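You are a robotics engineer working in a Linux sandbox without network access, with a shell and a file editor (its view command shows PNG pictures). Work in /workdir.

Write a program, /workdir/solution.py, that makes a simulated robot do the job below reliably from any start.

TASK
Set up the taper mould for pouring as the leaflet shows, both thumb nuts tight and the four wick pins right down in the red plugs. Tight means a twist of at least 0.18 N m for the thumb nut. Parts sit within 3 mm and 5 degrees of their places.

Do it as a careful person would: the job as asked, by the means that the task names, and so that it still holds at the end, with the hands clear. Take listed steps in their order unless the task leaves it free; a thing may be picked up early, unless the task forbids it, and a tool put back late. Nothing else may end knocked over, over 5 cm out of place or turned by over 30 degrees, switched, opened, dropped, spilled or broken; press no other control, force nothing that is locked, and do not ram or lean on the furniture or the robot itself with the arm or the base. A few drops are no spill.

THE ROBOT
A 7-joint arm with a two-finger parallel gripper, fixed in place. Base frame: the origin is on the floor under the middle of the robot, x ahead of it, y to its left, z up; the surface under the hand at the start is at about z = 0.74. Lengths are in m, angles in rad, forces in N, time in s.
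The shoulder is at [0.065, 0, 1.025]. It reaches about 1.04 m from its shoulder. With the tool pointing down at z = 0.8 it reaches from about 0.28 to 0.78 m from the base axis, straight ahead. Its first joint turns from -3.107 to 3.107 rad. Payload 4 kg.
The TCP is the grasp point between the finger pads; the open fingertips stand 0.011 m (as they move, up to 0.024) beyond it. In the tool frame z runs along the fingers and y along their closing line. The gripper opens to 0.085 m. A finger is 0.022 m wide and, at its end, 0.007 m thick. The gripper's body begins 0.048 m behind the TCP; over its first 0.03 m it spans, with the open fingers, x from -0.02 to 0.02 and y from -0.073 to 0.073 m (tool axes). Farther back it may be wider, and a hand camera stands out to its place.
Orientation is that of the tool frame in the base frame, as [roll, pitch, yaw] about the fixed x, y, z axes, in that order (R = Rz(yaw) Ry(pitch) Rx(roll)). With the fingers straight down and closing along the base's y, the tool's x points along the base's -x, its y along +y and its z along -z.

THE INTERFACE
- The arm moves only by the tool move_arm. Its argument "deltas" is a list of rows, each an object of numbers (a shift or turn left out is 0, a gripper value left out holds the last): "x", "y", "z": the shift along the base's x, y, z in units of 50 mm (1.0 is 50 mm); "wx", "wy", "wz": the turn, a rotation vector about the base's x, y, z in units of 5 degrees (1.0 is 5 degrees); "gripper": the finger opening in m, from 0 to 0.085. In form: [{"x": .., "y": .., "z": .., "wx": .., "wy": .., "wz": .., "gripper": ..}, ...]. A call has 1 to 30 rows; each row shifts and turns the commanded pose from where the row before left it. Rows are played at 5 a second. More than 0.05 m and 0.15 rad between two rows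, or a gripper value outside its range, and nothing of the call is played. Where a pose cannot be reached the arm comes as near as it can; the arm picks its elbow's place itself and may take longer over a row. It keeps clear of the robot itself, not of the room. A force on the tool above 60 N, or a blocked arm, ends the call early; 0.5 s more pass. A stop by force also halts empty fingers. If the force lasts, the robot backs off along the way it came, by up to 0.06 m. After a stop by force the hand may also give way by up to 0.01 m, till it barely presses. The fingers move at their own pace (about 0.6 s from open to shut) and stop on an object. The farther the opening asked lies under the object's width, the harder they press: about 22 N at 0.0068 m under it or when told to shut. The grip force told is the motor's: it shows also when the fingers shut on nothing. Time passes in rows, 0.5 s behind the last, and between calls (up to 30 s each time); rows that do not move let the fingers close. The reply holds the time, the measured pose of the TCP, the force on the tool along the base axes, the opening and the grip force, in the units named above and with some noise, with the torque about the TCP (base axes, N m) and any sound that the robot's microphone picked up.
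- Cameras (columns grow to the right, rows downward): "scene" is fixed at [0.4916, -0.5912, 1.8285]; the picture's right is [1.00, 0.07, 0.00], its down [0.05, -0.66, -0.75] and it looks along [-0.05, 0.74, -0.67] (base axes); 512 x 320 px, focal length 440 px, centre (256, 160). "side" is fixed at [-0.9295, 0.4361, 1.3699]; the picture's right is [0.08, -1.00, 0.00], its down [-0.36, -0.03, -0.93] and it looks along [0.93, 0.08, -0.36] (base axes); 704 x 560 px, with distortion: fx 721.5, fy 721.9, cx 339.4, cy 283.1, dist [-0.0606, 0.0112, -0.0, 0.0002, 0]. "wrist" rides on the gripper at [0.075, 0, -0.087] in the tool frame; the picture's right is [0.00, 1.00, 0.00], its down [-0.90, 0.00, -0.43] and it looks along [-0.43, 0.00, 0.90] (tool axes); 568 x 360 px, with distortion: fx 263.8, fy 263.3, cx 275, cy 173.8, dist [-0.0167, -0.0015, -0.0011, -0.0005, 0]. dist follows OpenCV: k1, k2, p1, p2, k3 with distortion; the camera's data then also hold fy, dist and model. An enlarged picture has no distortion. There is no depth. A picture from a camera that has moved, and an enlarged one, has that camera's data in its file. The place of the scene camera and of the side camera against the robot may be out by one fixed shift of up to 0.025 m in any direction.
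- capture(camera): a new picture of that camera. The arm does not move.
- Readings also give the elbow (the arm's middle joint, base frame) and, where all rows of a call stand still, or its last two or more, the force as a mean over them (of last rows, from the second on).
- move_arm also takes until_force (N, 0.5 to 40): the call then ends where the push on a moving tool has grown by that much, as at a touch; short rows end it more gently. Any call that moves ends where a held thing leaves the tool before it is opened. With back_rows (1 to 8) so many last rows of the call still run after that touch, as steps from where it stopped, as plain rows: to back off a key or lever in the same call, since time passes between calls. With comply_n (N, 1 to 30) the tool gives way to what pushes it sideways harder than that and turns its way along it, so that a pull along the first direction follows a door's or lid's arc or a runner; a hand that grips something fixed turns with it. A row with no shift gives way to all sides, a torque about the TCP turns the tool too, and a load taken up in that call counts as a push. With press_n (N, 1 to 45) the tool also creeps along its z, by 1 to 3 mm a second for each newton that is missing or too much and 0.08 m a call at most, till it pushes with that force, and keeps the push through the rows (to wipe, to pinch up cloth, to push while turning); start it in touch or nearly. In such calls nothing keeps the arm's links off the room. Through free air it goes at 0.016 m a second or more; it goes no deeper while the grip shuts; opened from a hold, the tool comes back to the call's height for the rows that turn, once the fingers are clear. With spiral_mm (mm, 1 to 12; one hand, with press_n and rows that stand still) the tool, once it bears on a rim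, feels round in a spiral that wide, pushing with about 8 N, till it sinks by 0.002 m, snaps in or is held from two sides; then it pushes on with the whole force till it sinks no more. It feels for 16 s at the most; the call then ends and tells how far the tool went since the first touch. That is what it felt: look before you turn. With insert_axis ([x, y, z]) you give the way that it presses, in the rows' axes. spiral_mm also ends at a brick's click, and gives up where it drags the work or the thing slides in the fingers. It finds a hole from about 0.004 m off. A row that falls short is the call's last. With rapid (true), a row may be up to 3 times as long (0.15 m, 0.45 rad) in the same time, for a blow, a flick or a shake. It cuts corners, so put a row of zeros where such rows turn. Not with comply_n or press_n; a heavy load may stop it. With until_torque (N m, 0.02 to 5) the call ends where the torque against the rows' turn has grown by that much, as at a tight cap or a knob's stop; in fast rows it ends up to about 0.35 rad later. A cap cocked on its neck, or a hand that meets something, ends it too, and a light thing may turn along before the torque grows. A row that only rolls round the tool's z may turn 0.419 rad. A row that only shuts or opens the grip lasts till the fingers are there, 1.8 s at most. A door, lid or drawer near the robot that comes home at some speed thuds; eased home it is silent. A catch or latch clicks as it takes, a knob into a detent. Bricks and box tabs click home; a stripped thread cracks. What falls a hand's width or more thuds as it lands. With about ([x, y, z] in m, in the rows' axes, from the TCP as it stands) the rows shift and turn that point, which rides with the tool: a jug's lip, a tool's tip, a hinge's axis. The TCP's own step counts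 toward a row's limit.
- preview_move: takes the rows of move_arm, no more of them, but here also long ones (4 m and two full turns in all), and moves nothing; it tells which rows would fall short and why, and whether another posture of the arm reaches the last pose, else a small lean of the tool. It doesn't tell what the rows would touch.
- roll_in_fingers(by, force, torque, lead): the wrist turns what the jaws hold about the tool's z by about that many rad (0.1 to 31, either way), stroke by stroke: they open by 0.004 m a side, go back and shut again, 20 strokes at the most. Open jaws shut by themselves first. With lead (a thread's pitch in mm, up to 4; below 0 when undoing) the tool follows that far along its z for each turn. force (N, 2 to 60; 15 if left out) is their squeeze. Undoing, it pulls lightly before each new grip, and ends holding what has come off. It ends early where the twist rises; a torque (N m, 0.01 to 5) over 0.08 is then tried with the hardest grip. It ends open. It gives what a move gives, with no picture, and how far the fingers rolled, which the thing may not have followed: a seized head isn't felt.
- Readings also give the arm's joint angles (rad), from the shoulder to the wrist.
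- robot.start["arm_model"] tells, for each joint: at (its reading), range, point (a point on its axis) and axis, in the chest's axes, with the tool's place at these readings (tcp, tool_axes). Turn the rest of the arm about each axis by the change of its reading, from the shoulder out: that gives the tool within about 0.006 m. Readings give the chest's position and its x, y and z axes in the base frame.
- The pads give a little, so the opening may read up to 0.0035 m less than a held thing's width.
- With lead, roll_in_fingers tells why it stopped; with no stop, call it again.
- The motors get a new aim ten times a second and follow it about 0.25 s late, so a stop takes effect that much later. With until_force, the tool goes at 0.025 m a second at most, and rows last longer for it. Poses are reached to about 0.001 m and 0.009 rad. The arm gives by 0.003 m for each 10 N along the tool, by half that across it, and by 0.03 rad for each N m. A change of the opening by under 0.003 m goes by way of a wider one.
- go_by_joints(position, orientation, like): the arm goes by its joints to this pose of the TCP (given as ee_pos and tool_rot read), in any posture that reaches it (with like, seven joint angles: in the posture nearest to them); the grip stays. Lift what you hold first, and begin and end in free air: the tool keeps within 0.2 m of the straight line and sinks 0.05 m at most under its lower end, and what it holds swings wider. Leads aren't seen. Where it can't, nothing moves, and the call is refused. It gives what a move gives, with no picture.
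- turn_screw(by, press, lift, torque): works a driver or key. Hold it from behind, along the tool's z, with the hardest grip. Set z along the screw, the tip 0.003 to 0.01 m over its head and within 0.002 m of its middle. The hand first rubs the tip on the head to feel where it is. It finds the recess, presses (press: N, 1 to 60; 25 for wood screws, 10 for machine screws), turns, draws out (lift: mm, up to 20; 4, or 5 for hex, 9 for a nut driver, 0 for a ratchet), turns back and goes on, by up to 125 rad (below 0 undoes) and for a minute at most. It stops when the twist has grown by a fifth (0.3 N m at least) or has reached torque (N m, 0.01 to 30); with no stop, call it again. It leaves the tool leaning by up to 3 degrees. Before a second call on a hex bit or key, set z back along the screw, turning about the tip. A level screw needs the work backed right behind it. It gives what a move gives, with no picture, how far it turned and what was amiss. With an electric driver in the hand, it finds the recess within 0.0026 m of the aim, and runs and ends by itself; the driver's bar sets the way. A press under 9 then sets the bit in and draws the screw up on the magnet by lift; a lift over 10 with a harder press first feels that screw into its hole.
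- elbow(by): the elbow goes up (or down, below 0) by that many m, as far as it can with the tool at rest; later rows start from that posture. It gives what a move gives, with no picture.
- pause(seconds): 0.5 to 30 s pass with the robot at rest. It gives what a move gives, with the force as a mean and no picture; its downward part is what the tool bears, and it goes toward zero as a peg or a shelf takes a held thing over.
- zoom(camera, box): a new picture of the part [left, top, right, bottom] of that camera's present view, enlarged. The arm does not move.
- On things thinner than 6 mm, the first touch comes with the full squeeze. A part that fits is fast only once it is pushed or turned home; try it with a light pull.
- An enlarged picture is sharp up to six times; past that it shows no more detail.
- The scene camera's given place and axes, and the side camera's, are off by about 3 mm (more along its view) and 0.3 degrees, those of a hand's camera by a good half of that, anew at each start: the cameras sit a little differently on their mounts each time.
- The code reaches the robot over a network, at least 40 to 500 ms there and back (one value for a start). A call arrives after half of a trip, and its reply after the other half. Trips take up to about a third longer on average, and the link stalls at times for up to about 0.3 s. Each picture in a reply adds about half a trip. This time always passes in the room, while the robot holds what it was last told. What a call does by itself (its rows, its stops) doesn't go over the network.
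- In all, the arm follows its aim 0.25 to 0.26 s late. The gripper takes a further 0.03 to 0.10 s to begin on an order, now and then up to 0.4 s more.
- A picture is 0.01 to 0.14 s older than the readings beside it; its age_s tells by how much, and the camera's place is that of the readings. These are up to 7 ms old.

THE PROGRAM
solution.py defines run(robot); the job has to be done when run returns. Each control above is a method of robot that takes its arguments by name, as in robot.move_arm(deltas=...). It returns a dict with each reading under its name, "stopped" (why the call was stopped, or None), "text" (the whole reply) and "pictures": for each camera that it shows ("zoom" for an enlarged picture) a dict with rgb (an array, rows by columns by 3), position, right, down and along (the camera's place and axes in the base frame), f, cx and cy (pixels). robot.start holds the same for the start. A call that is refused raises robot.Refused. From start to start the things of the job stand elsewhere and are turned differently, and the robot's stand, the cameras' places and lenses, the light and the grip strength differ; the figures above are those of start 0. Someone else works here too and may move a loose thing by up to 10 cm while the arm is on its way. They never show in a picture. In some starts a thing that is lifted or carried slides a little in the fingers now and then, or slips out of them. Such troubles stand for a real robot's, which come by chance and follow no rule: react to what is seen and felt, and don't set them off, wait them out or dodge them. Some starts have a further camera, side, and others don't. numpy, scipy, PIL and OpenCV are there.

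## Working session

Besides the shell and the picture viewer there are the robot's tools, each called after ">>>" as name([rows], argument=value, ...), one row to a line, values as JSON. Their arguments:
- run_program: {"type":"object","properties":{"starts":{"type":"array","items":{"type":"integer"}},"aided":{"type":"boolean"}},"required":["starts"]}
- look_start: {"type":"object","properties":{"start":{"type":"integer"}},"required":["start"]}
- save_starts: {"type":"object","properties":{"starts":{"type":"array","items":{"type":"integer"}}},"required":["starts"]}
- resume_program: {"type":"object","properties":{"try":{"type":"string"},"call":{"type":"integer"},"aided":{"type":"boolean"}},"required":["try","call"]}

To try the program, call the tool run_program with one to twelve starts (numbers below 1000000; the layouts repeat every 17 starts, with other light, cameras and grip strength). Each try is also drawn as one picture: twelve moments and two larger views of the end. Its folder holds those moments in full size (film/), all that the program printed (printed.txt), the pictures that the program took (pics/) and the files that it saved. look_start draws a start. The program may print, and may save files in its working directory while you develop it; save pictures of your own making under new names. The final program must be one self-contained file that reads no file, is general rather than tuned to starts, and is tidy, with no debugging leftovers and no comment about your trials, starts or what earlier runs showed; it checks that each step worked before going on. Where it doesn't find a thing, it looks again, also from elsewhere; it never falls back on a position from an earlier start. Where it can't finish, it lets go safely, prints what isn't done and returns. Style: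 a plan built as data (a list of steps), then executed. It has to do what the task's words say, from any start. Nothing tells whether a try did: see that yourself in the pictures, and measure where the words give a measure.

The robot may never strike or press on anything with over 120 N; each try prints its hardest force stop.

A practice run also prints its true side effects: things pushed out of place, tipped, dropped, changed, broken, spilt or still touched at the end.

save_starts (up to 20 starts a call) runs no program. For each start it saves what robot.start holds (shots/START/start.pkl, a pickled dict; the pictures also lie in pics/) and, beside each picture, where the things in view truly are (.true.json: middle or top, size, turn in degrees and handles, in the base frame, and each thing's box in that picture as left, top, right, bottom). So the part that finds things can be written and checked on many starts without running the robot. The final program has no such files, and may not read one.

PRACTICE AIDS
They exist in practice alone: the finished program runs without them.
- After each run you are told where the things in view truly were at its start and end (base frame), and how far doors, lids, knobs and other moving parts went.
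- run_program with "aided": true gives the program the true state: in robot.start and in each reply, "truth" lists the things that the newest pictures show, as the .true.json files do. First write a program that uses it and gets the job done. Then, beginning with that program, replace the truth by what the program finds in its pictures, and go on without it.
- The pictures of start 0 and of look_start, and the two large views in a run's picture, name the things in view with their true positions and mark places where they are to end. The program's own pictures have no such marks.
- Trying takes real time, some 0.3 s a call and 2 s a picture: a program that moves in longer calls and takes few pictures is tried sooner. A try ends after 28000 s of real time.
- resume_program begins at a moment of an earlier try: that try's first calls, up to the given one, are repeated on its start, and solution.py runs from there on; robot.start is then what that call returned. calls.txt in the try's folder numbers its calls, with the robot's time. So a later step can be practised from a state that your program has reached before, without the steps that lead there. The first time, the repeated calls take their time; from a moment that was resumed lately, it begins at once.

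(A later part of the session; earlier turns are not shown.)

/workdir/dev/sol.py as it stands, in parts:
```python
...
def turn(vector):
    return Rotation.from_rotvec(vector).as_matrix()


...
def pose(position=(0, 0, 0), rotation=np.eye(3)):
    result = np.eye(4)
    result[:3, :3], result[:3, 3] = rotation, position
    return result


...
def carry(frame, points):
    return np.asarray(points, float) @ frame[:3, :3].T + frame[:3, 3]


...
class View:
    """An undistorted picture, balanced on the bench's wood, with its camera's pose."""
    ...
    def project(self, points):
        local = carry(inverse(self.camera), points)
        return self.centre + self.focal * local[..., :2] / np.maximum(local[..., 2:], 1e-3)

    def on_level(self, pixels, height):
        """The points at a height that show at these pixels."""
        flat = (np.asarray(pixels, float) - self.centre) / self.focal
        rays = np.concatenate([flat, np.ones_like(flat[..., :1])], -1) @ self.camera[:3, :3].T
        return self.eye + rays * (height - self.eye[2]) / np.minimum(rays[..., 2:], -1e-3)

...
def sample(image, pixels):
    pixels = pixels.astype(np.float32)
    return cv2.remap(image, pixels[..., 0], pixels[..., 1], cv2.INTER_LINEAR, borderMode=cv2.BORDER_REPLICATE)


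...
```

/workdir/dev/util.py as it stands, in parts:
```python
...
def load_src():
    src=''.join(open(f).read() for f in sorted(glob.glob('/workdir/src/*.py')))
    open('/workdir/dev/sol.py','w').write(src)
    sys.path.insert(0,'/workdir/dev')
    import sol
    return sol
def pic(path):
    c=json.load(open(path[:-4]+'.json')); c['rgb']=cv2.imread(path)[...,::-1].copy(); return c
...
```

View /tmp/m1.png

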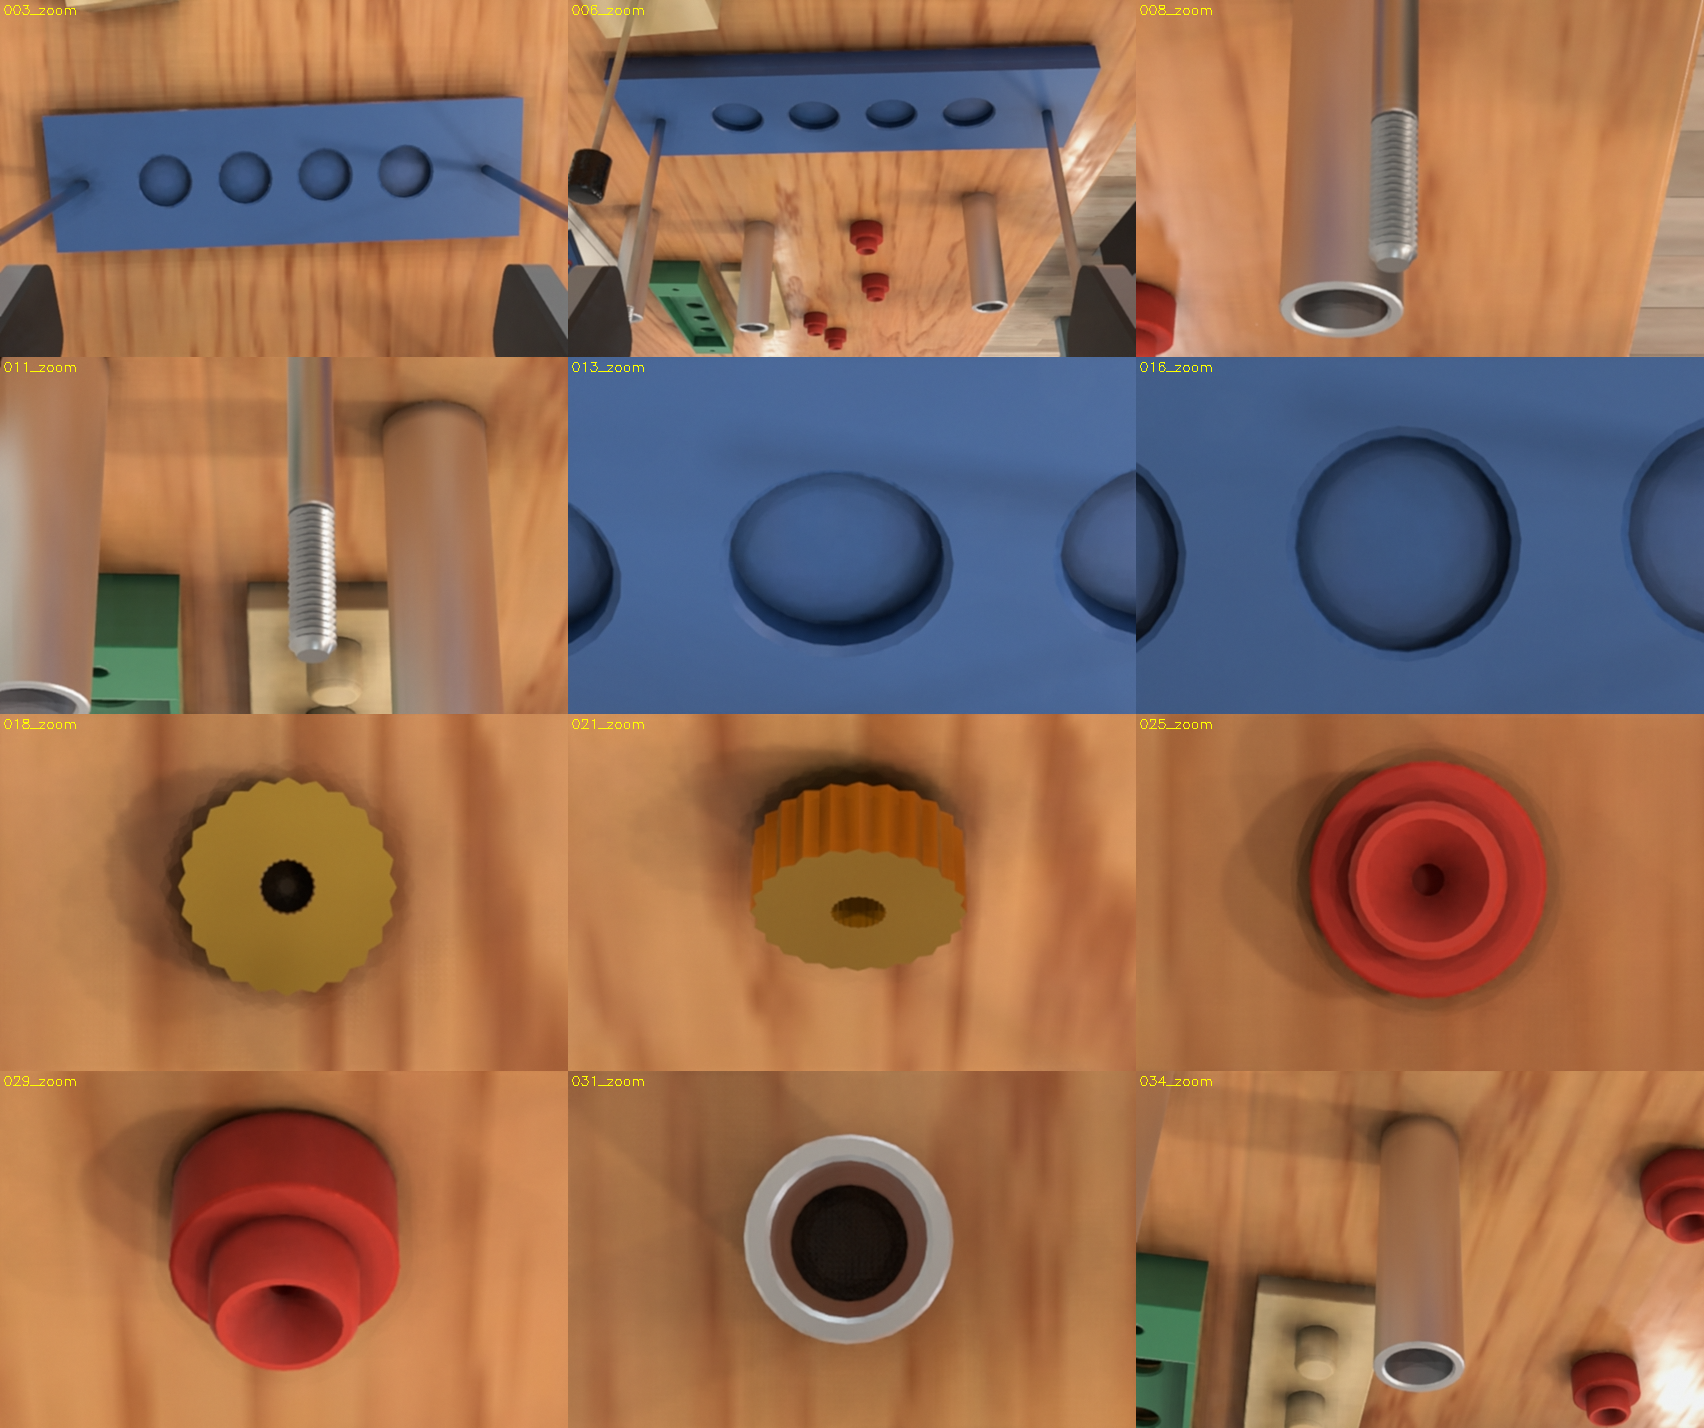

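View /tmp/m2.png

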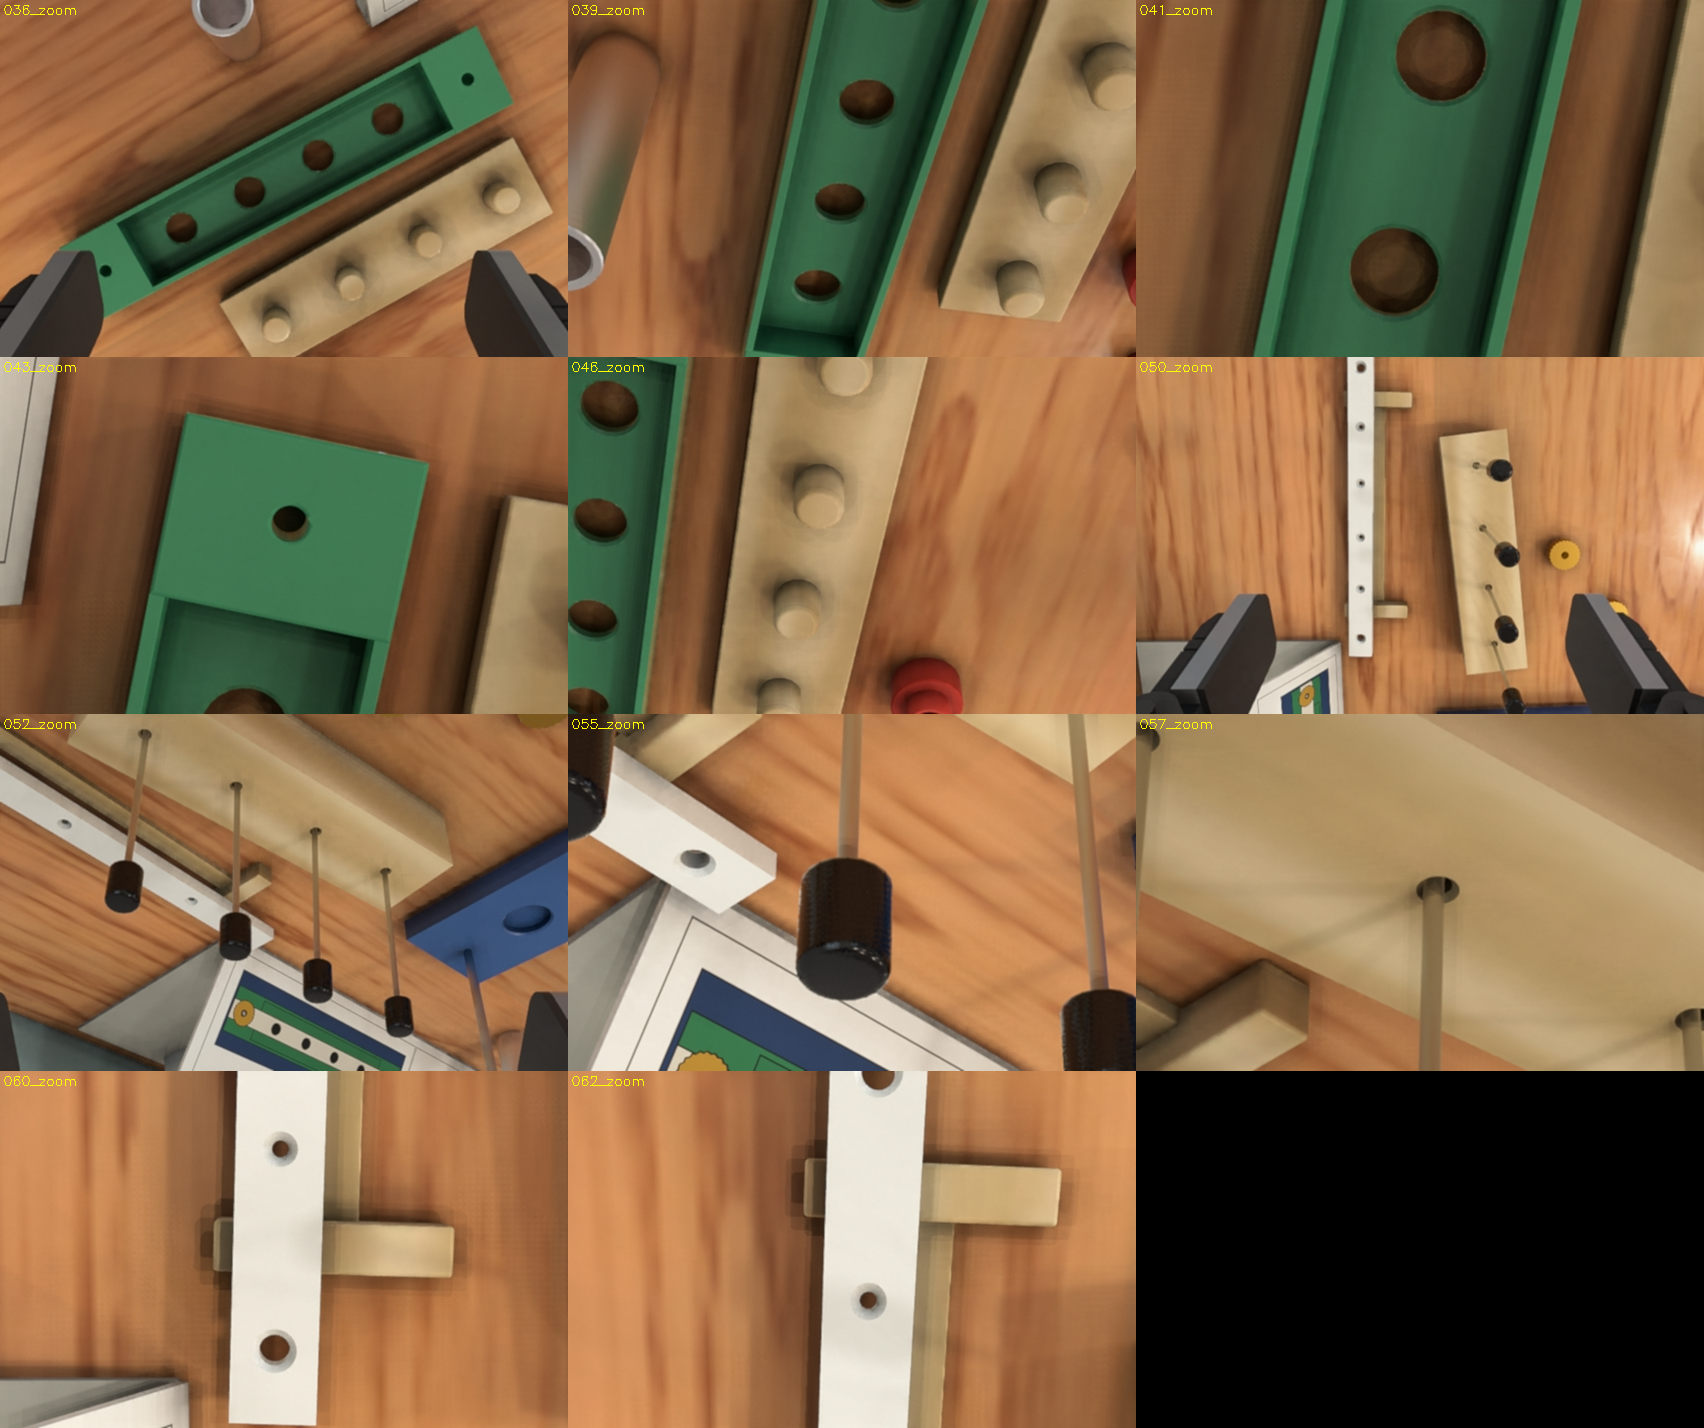

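```bash
cd /workdir && cat > dev/meas.py <<'EOF'
import sys; sys.path.insert(0,'/workdir/dev')
from util import *
S=load_src()
mount=pickle.load(open('dev/mount10.pkl','rb'))
print(mount)
def V(n):
    v=S.View(pic(f'runs/004_start10/pics/{n:03d}_zoom.png')); v.camera=v.camera@mount; return v
def bp(n,px,z): return V(n).on_level(np.array(px,float),z)*1000
def rect(n,c,yaw,z,hx,hy,res):
    v=V(n); xs=np.arange(-hx,hx,res); ys=np.arange(hy,-hy,-res)
    G=np.stack(np.meshgrid(xs,ys),-1)*1e-3
    P=S.carry(S.pose([c[0],c[1],z],S.turn(yaw*S.DEG*S.Z)),np.concatenate([G,0*G[...,:1]],-1))
    im=S.sample(v.rgb,v.project(P))
    return im,xs,ys
from scipy import ndimage
def blobs(n,c,yaw,z,hx,hy,f,res=0.1,minA=3):
    im,xs,ys=rect(n,c,yaw,z,hx,hy,res)
    m=ndimage.binary_fill_holes(f(np.log(im+4)))
    L,k=ndimage.label(m)
    for i in range(1,k+1):
        yy,xx=np.nonzero(L==i); A=len(xx)*res*res
        if A>minA: print('  c %.2f %.2f  r %.2f  ext x %.2f..%.2f y %.2f..%.2f'%(xs[xx].mean(),ys[yy].mean(),np.sqrt(A/np.pi),xs[xx].min(),xs[xx].max(),ys[yy].min(),ys[yy].max()))
if __name__=='__main__':
    print('base'); blobs(3,(0.45,-0.158),2,0.758,150,60,lambda l:(l[...,2]-l[...,0]>0.1))
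    print('sockets'); blobs(3,(0.45,-0.158),2,0.758,100,25,lambda l:(l[...,2]<np.median(l[...,2])-0.12))
    print('socket'); blobs(16,(0.45,-0.158),2,0.757,50,25,lambda l:(l[...,2]<np.median(l[...,2])-0.15))
    print('nut'); blobs(18,(0.428,-0.293),0,0.754,20,20,lambda l:(2.2*l[...,1]-1.4*l[...,2]-0.8*l[...,0]>0.75))
    blobs(18,(0.428,-0.293),0,0.754,8,8,lambda l:(l[...,0]<4.55))
    print('plug'); blobs(25,(0.427,0.157),0,0.754,20,20,lambda l:(l[...,0]-l[...,1]>0.8))
    print('tube'); blobs(31,(0.53,0.033),0,0.83,20,20,lambda l:(l[...,2]>4.8))
    print('head'); blobs(36,(0.627,0.242),88,0.764,150,40,lambda l:(l[...,0]<l[...,1]-0.2))
    blobs(36,(0.627,0.242),88,0.764,125,10,lambda l:(l[...,1]<3.6))
    blobs(36,(0.627,0.242),88,0.746,100,15,lambda l:(l[...,0]>l[...,1]))
    blobs(41,(0.627,0.242),88,0.746,100,15,lambda l:(l[...,0]>l[...,1]))
    print('guide'); blobs(50,(0.651,-0.39),88,0.76,140,20,lambda l:(l[...,2]>5.1))
    blobs(50,(0.651,-0.39),88,0.76,125,6,lambda l:(l[...,2]<5.0))
    blobs(60,(0.651,-0.39),88,0.76,125,6,lambda l:(l[...,2]<5.0))
    ims=[]
    for a in [(3,(0.45,-0.158),2,0.758,150,50),(36,(0.627,0.242),88,0.764,150,35),(50,(0.651,-0.39),88,0.76,150,25),(43,(0.627,0.242),88,0.764,150,35),(60,(0.651,-0.39),88,0.76,150,25)]:
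        im,xs,ys=rect(*a,0.2); im=np.clip(im[...,::-1],0,255).astype('u1').copy()
        for x in range(-150,151,10):
            u=int((x-xs[0])/0.2); cv2.line(im,(u,0),(u,12 if x%50 else 30),(0,255,255),1)
        ims.append(im)
    cv2.imwrite('/tmp/r.png',np.vstack(ims))
EOF
python3 dev/meas.py
```

```text
[[ 1.00  0.00 -0.00  0.00]
 [-0.00  1.00  0.00  0.00]
 [ 0.00 -0.00  1.00 -0.00]
 [ 0.00  0.00  0.00  1.00]]
base
  c -0.61 0.72  r 82.85  ext x -150.00..149.90 y -40.20..41.60
sockets
  c 67.14 1.18  r 15.52  ext x 51.60..82.60 y -14.70..16.90
  c 21.35 0.71  r 15.54  ext x 5.80..36.80 y -14.90..16.10
  c -24.34 0.20  r 15.61  ext x -39.90..-8.70 y -15.60..15.70
  c -70.04 -0.01  r 15.67  ext x -85.80..-54.50 y -15.50..15.30
socket
  c -24.39 0.58  r 15.40  ext x -39.80..-8.80 y -15.20..15.80
  c 29.02 1.04  r 18.50  ext x 6.20..49.90 y -12.50..14.50
nut
  c -0.95 -0.14  r 13.04  ext x -14.30..12.40 y -13.30..13.10
  c -1.07 -0.12  r 3.25  ext x -4.30..2.20 y -3.40..3.10
plug
  c -0.78 0.04  r 14.44  ext x -15.20..13.60 y -14.40..14.40
tube
  c -0.23 0.57  r 12.82  ext x -12.90..12.60 y -12.30..13.40
head
  c -4.56 -0.46  r 62.27  ext x -131.50..130.50 y -25.20..24.10
  c -91.29 9.29  r 1.09  ext x -92.50..-89.80 y 8.20..10.00
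  c 64.66 2.27  r 6.06  ext x 56.30..72.50 y -3.30..7.40
  c 21.80 0.94  r 6.71  ext x 12.70..28.90 y -7.70..7.00
  c -21.32 1.14  r 6.01  ext x -30.60..-14.50 y -6.90..6.80
  c -67.36 2.95  r 4.53  ext x -74.20..-59.50 y -2.10..6.50
  c 114.10 0.81  r 2.48  ext x 111.60..116.80 y -1.70..3.20
  c -115.26 -0.49  r 1.93  ext x -117.40..-112.70 y -2.30..1.50
  c -28.52 -4.29  r 1.44  ext x -30.30..-26.10 y -5.40..-2.80
  c 68.93 0.14  r 8.63  ext x 60.30..77.60 y -8.40..9.10
  c -23.31 -0.35  r 8.76  ext x -32.10..-14.50 y -9.10..8.70
  c 22.86 0.07  r 8.66  ext x 14.00..31.60 y -8.60..8.70
  c -69.35 -0.48  r 8.84  ext x -78.10..-60.60 y -9.20..8.50
  c -96.07 14.11  r 2.31  ext x -100.00..-88.40 y 12.30..15.00
  c 23.40 0.75  r 9.17  ext x 14.20..32.50 y -8.40..10.00
  c -22.89 0.49  r 9.24  ext x -32.20..-13.70 y -8.80..9.80
  c 98.06 -14.55  r 1.03  ext x 94.60..99.90 y -14.90..-13.80
guide
  c -4.29 1.36  r 42.10  ext x -140.00..131.90 y -10.10..12.80
  c 136.60 -17.54  r 2.13  ext x 132.30..139.90 y -18.60..-16.40
  c 114.34 2.75  r 3.60  ext x 110.90..117.80 y -0.80..6.00
  c 68.53 2.73  r 2.53  ext x 66.00..71.20 y 0.20..5.20
  c 23.02 2.43  r 2.40  ext x 20.70..25.70 y -0.10..4.80
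  c -113.89 0.71  r 3.85  ext x -117.70..-110.00 y -2.90..4.40
  c -22.67 1.91  r 2.33  ext x -24.90..-20.40 y -0.40..4.30
  c -68.21 1.35  r 2.60  ext x -70.80..-65.80 y -1.20..3.90
  c -106.57 5.27  r 4.56  ext x -125.00..-70.80 y 3.70..6.00
  c 114.59 2.07  r 3.60  ext x 111.10..118.10 y -1.60..6.00
  c 69.12 2.07  r 2.44  ext x 67.00..71.40 y -0.50..4.80
```

View /tmp/r.png

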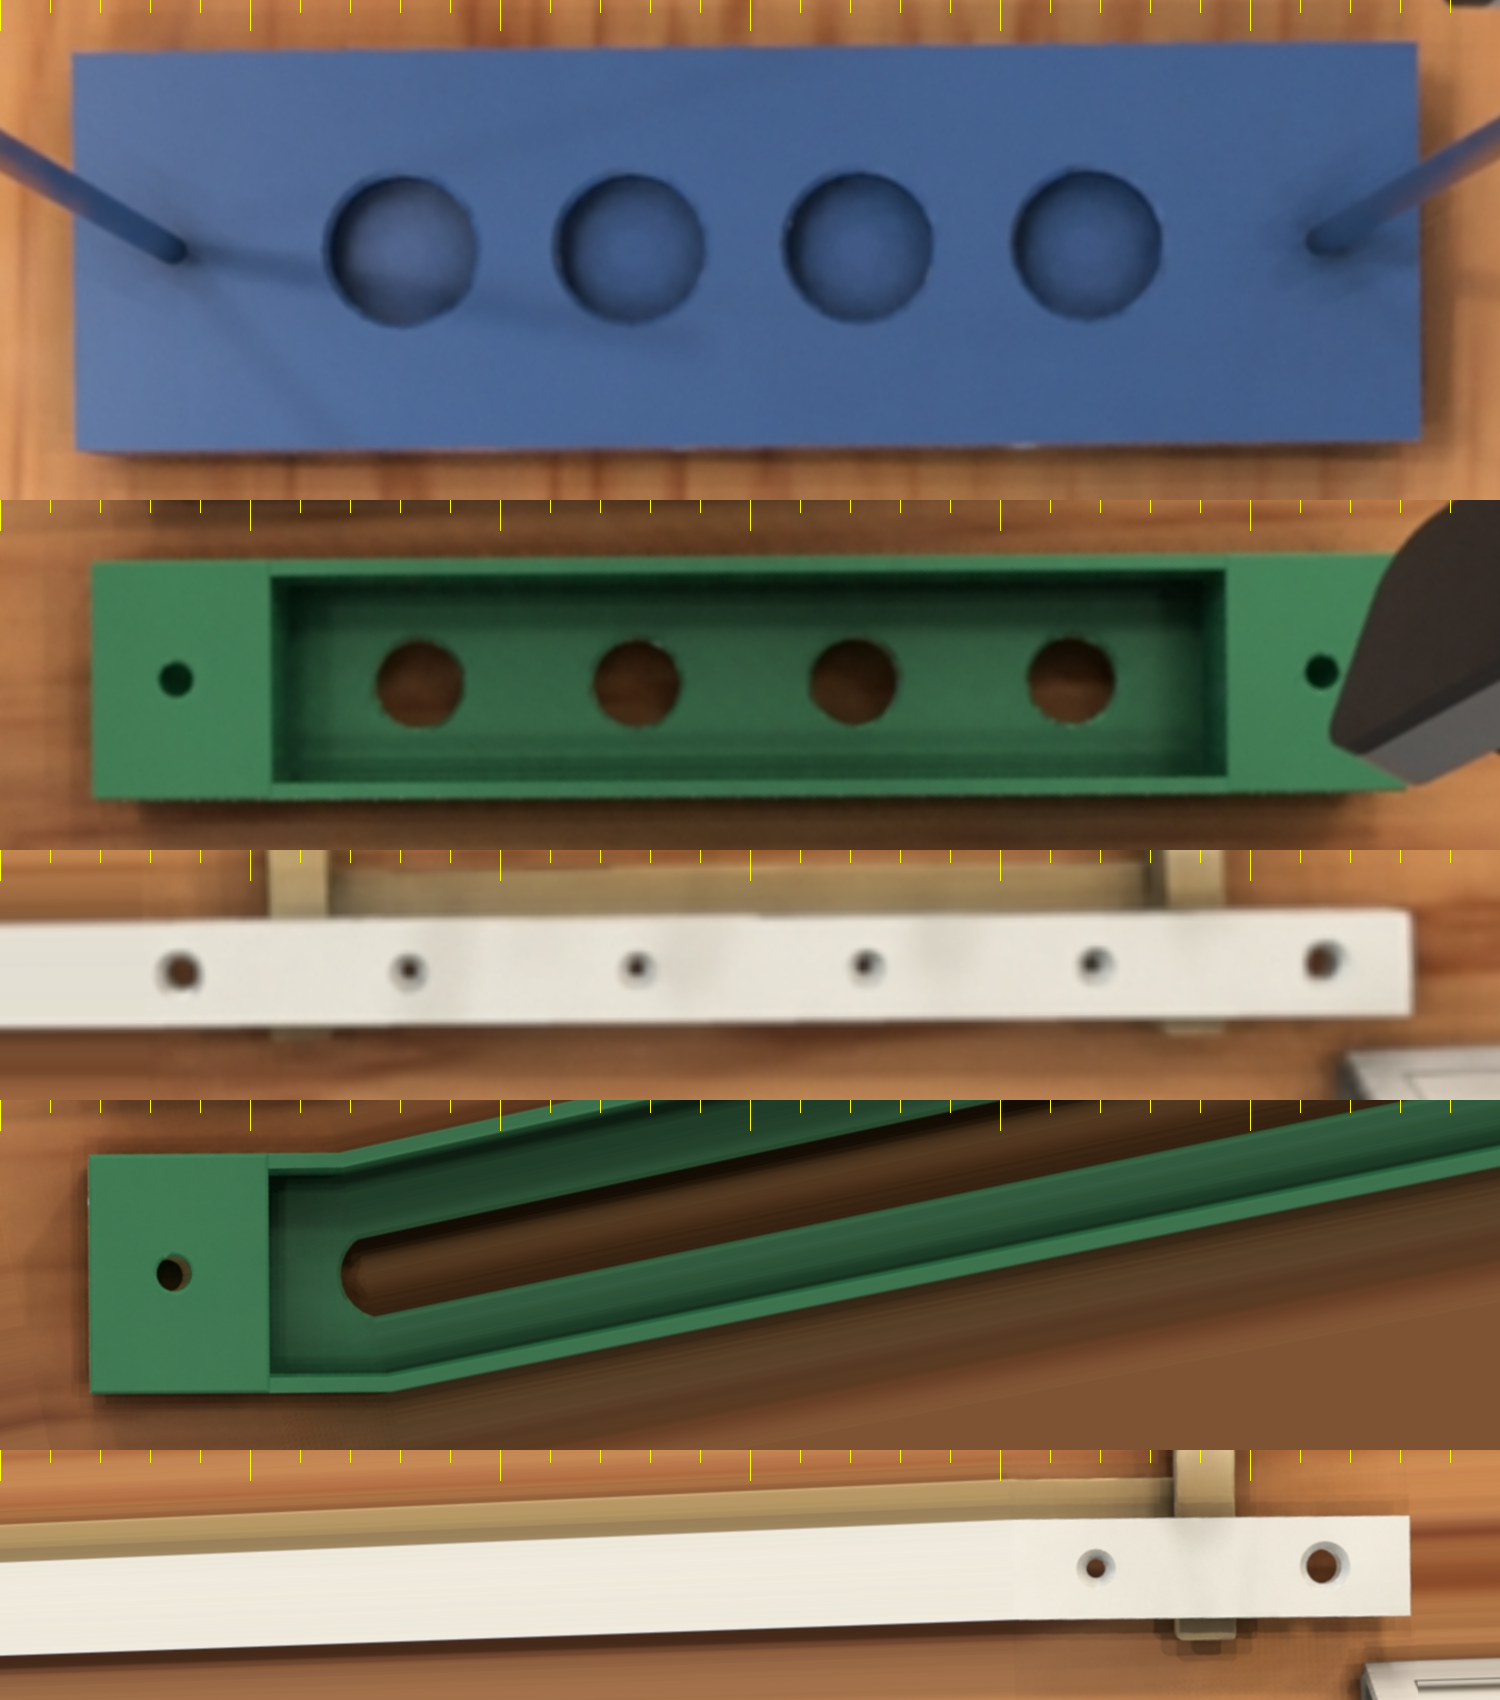

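```bash
cd /workdir && python3 - <<'EOF'
import json,glob,collections
s=collections.defaultdict(set)
for f in glob.glob('shots/*/pics/*.true.json'):
    for t in json.load(open(f))['things']: s[t['name']].add(tuple(t['size']))
print(dict(s))
EOF
cat > dev/exp1.py <<'EOF'
import math, pickle
import numpy as np
from scipy.spatial.transform import Rotation as Rot
def rz(a): return Rot.from_rotvec([0,0,a]).as_matrix()
def ry(a): return Rot.from_rotvec([0,a,0]).as_matrix()
def down(yaw,pitch=0.): return rz(math.radians(yaw))@ry(-math.radians(pitch))@np.diag([-1.,1,-1])
np.set_printoptions(precision=4,suppress=True)
class Arm:
    def __init__(s,robot):
        s.r=robot; s.last=robot.start
        s.p=np.array(robot.start['ee_pos']); s.R=Rot.from_euler('xyz',robot.start['tool_rot']).as_matrix()
    def go(s,p,R=None,step=0.045,g=None,tail=1,**k):
        R=s.R if R is None else R; p=np.array(p,float)
        d=p-s.p; w=Rot.from_matrix(R@s.R.T).as_rotvec()
        n=max(1,math.ceil(max(np.linalg.norm(d)/step,np.linalg.norm(w)/0.14)))
        dd=d/n/.05; w=np.degrees(w)/n/5
        row=dict(x=dd[0],y=dd[1],z=dd[2],wx=w[0],wy=w[1],wz=w[2])
        if g is not None: row['gripper']=g
        r=s.last=s.r.move_arm(deltas=[row]*n+[{}]*tail,**k)
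        if r['stopped']:
            u=d/np.linalg.norm(d); s.p=s.p+u*((np.array(r['ee_pos'])-s.p)@u); s.R=R
        else: s.p,s.R=p,R
        return r
    def grip(s,w):
        s.last=s.r.move_arm(deltas=[dict(gripper=w),{}]); return s.last
    def say(s,tag):
        r=s.last; print(tag,np.array(r['ee_pos']),'F',r['wrist_force'],'M',r['moment'],'w',r['gripper_width'],r['grip_force'],'t',r.get('clock'),(r['stopped'] or '')[:60], 'SOUND' if 'sound' in r['text'] or 'hear' in r['text'] else '')
    def zoom(s,box=(157,90,393,240)): return s.r.zoom(camera='wrist',box=list(box))
    def sync(s):
        s.p=np.array(s.last['ee_pos'])
def tip(w): return 0.011+math.sqrt(0.05715**2-(0.0376-(0.0854-w)/2)**2)-0.043
BC=np.array([0.4496,-0.1574]); BY=2.4
def on(x): return BC+x*np.array([math.cos(math.radians(BY)),math.sin(math.radians(BY))])
def move(a,name,xy,zfoot,lift,w,yaw0,yaw1,to,zrim,zlow,open_w,high=1.0):
    """lift: fingertip above the part's foot"""
    off=lift+tip(w)
    a.go([*a.p[:2],high]); a.go([*xy,high],down(yaw0),g=open_w)
    a.go([*xy,zfoot+off+0.03]); a.go([*xy,zfoot+off],until_force=6,tail=0); a.say(name+' at')
    a.grip(0.0); a.say(' grip')
    a.go([*xy,high]); a.say(' up'); a.zoom()
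    a.go([*to,high],down(yaw1)); a.go([*to,zrim+off+0.004]); a.zoom()
    a.go([*to,zlow+off],step=0.003,until_force=5,tail=0); a.say(' touch foot %.4f'%(a.last['ee_pos'][2]-off))
    r=a.last=a.r.move_arm(deltas=[{}]*5,press_n=12,spiral_mm=3); a.sync(); a.say(' spiral foot %.4f'%(a.last['ee_pos'][2]-off)); print('   ',r['text'][-420:].replace('\n',' | '))
    a.zoom()
    return off
def run(robot):
    a=Arm(robot); a.go(a.p+[0,0,0.05]); a.go([0.42,0.1,1.05],down(90))
    for xy,x,yaw in (((0.4262,0.157),-0.023,90),((0.438,0.033),0.023,90),((0.495,0.283),-0.069,48),((0.473,0.348),0.069,134)):
        move(a,'plug',xy,0.74,0.008,0.029,130,yaw,on(x),0.758,0.748,0.045); a.grip(0.036)
    for xy,x in (((0.53,0.0335),-0.069),((0.349,-0.017),-0.023),((0.623,0.005),0.023),((0.709,0.225),0.069)):
        move(a,'tube',xy,0.74,0.065,0.026,180,182.4,on(x),0.778,0.76,0.045,1.04); a.grip(0.045)
    move(a,'head',(0.6265,0.242),0.74,0.006,0.048,88.3,182.4,on(0),0.894,0.835,0.07,1.0); a.grip(0.065)
    move(a,'guide',(0.6492,-0.39),0.752,0.001,0.02,88.4,182.4,on(0),0.894,0.85,0.04,1.0); a.grip(0.04)
    move(a,'nut',(0.427,-0.293),0.74,0.003,0.026,120,92,on(-0.115),0.894,0.87,0.045,1.0)
    for k in range(3):
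        r=a.last=robot.roll_in_fingers(by=31,force=15,torque=0.25,lead=1); a.sync(); a.say('roll'); print(r['text'])
        a.zoom()
    a.R=Rot.from_euler('xyz',a.last['tool_rot']).as_matrix()
    a.grip(0.05)
    a.go([*a.p[:2],1.1]); robot.capture(camera='scene')
EOF
cp dev/exp1.py solution.py
```

```text
{'mould base': {(0.27, 0.08, 0.154)}, 'tip plug': {(0.029, 0.029, 0.024)}, 'mould tube': {(0.026, 0.026, 0.09)}, 'pouring head': {(0.264, 0.048, 0.024)}, 'pin guide': {(0.264, 0.02, 0.008)}, 'wick pin': {(0.013, 0.013, 0.131)}, 'thumb nut': {(0.026, 0.026, 0.014)}}
```

>>> run_program(starts=[10], aided=true)

```text
start 10: the program ran to its end; ended at 589 s after 164 calls; force stops 0; side effects: none; picture: runs/011_start10/film.png
truly, at the start (base frame, m): mould base middle [0.45, -0.158, 0.817], turned -178.0 degrees; tip plug middle [0.473, 0.348, 0.752], turned 154.0 degrees; tip plug middle [0.495, 0.283, 0.752], turned -8.0 degrees; tip plug middle [0.427, 0.157, 0.752], turned -81.0 degrees; tip plug middle [0.438, 0.033, 0.752], turned -155.0 degrees; mould tube middle [0.53, 0.033, 0.785], turned -40.0 degrees; mould tube middle [0.349, -0.017, 0.785], turned 69.0 degrees; mould tube middle [0.623, 0.005, 0.785], turned -101.0 degrees; mould tube middle [0.709, 0.225, 0.785], turned -4.0 degrees; pouring head middle [0.627, 0.242, 0.752], turned -92.0 degrees; pin guide middle [0.651, -0.39, 0.756], turned -92.0 degrees; wick pin middle [0.539, -0.279, 0.812], turned -83.0 degrees; wick pin middle [0.545, -0.329, 0.812], turned -83.0 degrees; wick pin middle [0.549, -0.377, 0.812], turned -83.0 degrees; wick pin middle [0.554, -0.427, 0.812], turned -83.0 degrees; thumb nut middle [0.428, -0.293, 0.747], turned -75.0 degrees
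truly, at the end (base frame, m): mould base middle [0.45, -0.157, 0.817], turned -178.0 degrees; tip plug middle [0.519, -0.155, 0.764], turned 164.0 degrees; tip plug middle [0.381, -0.16, 0.764], turned -85.0 degrees; tip plug middle [0.427, -0.158, 0.764], turned -111.0 degrees; tip plug middle [0.473, -0.157, 0.764], turned 177.0 degrees; mould tube middle [0.38, -0.161, 0.811], turned -38.0 degrees; mould tube middle [0.427, -0.158, 0.811], turned 76.0 degrees; mould tube middle [0.494, -0.075, 0.762], turned 42.0 degrees; mould tube middle [0.709, 0.225, 0.785], turned -4.0 degrees; pouring head middle [0.44, 0.017, 0.752], turned 34.0 degrees; pin guide middle [0.636, -0.394, 0.756], turned -92.0 degrees; wick pin middle [0.539, -0.279, 0.812], turned -83.0 degrees; wick pin middle [0.545, -0.329, 0.812], turned -83.0 degrees; wick pin middle [0.549, -0.377, 0.812], turned -83.0 degrees; wick pin middle [0.554, -0.427, 0.812], turned -83.0 degrees; thumb nut middle [0.335, -0.161, 0.889], turned -95.0 degrees
 touch foot 0.8906 [ 0.3333 -0.1623  0.9182] F [0.2, 0.0, 0.0] M [0.02, -0.01, -0.02] w 0.0238 35.5 t 404.3 stopped in row 3: the force on the tool changed by as much a 
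 spiral foot 0.8842 [ 0.3341 -0.1595  0.9118] F [-0.6, 0.0, 0.2] M [0.02, 0.04, 0.0] w 0.0238 35.6 t 408.2 stopped in row 5: it sank and bears again, or is held from t 
     [-0.288, 0.22, 0.307, 2.108, -0.108, 0.841, -0.616] | elbow: [0.1464, -0.0311, 1.4374] | joints allow a turn about the tool's z of: [3.84, -5.236] | the tool went since the first touch: [0.0008, 0.0028, -0.0065] | chest position: [-0.0, -0.0, 1.0245] | chest axes: [[1.0, 0.0, 0.0], [0.0, 1.0, 0.0], [0.0, 0.0, 1.0]] | stopped in row 5: it sank and bears again, or is held from two sides; the commanded pose is now the measured one
roll [ 0.3347 -0.161   0.9097] F [-0.8, 0.2, -0.1] M [-0.03, 0.01, 0.01] w 0.0368 0.0 t 472.6  
clock: 472.6
ee_pos: [0.3347, -0.161, 0.9097]
tool_rot: [3.128, -0.021, 1.512]
wrist_force: [-0.8, 0.2, -0.1]
mean force: [-0.12, -0.02, 0.03]
moment: [-0.03, 0.01, 0.01]
gripper_width: 0.0368
grip_force: 0.0
joint angles: [0.466, 0.922, 1.826, 2.147, -0.909, 1.431, -3.058]
elbow: [0.3662, 0.1418, 1.2753]
chest position: [-0.0, -0.0, 1.0245]
chest axes: [[1.0, 0.0, 0.0], [0.0, 1.0, 0.0], [0.0, 0.0, 1.0]]
fingers rolled: 16.057
strokes: 6
roll [ 0.3346 -0.1615  0.9065] F [0.4, -0.2, -0.5] M [-0.01, 0.03, -0.03] w 0.0368 0.1 t 543.9  
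clock: 543.9
ee_pos: [0.3346, -0.1615, 0.9065]
tool_rot: [3.126, -0.009, 1.519]
wrist_force: [0.4, -0.2, -0.5]
mean force: [0.04, 0.09, -0.13]
moment: [-0.01, 0.03, -0.03]
gripper_width: 0.0368
grip_force: 0.1
joint angles: [0.475, 0.92, 1.82, 2.157, -0.913, 1.408, -3.056]
elbow: [0.3675, 0.1418, 1.2746]
chest position: [-0.0, -0.0, 1.0245]
chest axes: [[1.0, 0.0, 0.0], [0.0, 1.0, 0.0], [0.0, 0.0, 1.0]]
fingers rolled: 15.708
strokes: 6
roll [ 0.3353 -0.1618  0.9057] F [0.5, -0.5, 0.6] M [-0.01, 0.01, -0.01] w 0.0368 0.0 t 584.7 the twist at the wrist rose to the torque asked for 
clock: 584.7
ee_pos: [0.3353, -0.1618, 0.9057]
tool_rot: [3.135, 0.014, 2.663]
wrist_force: [0.5, -0.5, 0.6]
mean force: [-0.03, 0.15, -0.2]
moment: [-0.01, 0.01, -0.01]
gripper_width: 0.0368
grip_force: 0.0
joint angles: [0.506, 0.607, 1.539, 2.159, -0.721, 1.079, -2.206]
elbow: [0.2785, 0.1088, 1.3674]
chest position: [-0.0, -0.0, 1.0245]
chest axes: [[1.0, 0.0, 0.0], [0.0, 1.0, 0.0], [0.0, 0.0, 1.0]]
fingers rolled: 5.847
strokes: 4
stopped: the twist at the wrist rose to the torque asked for
```

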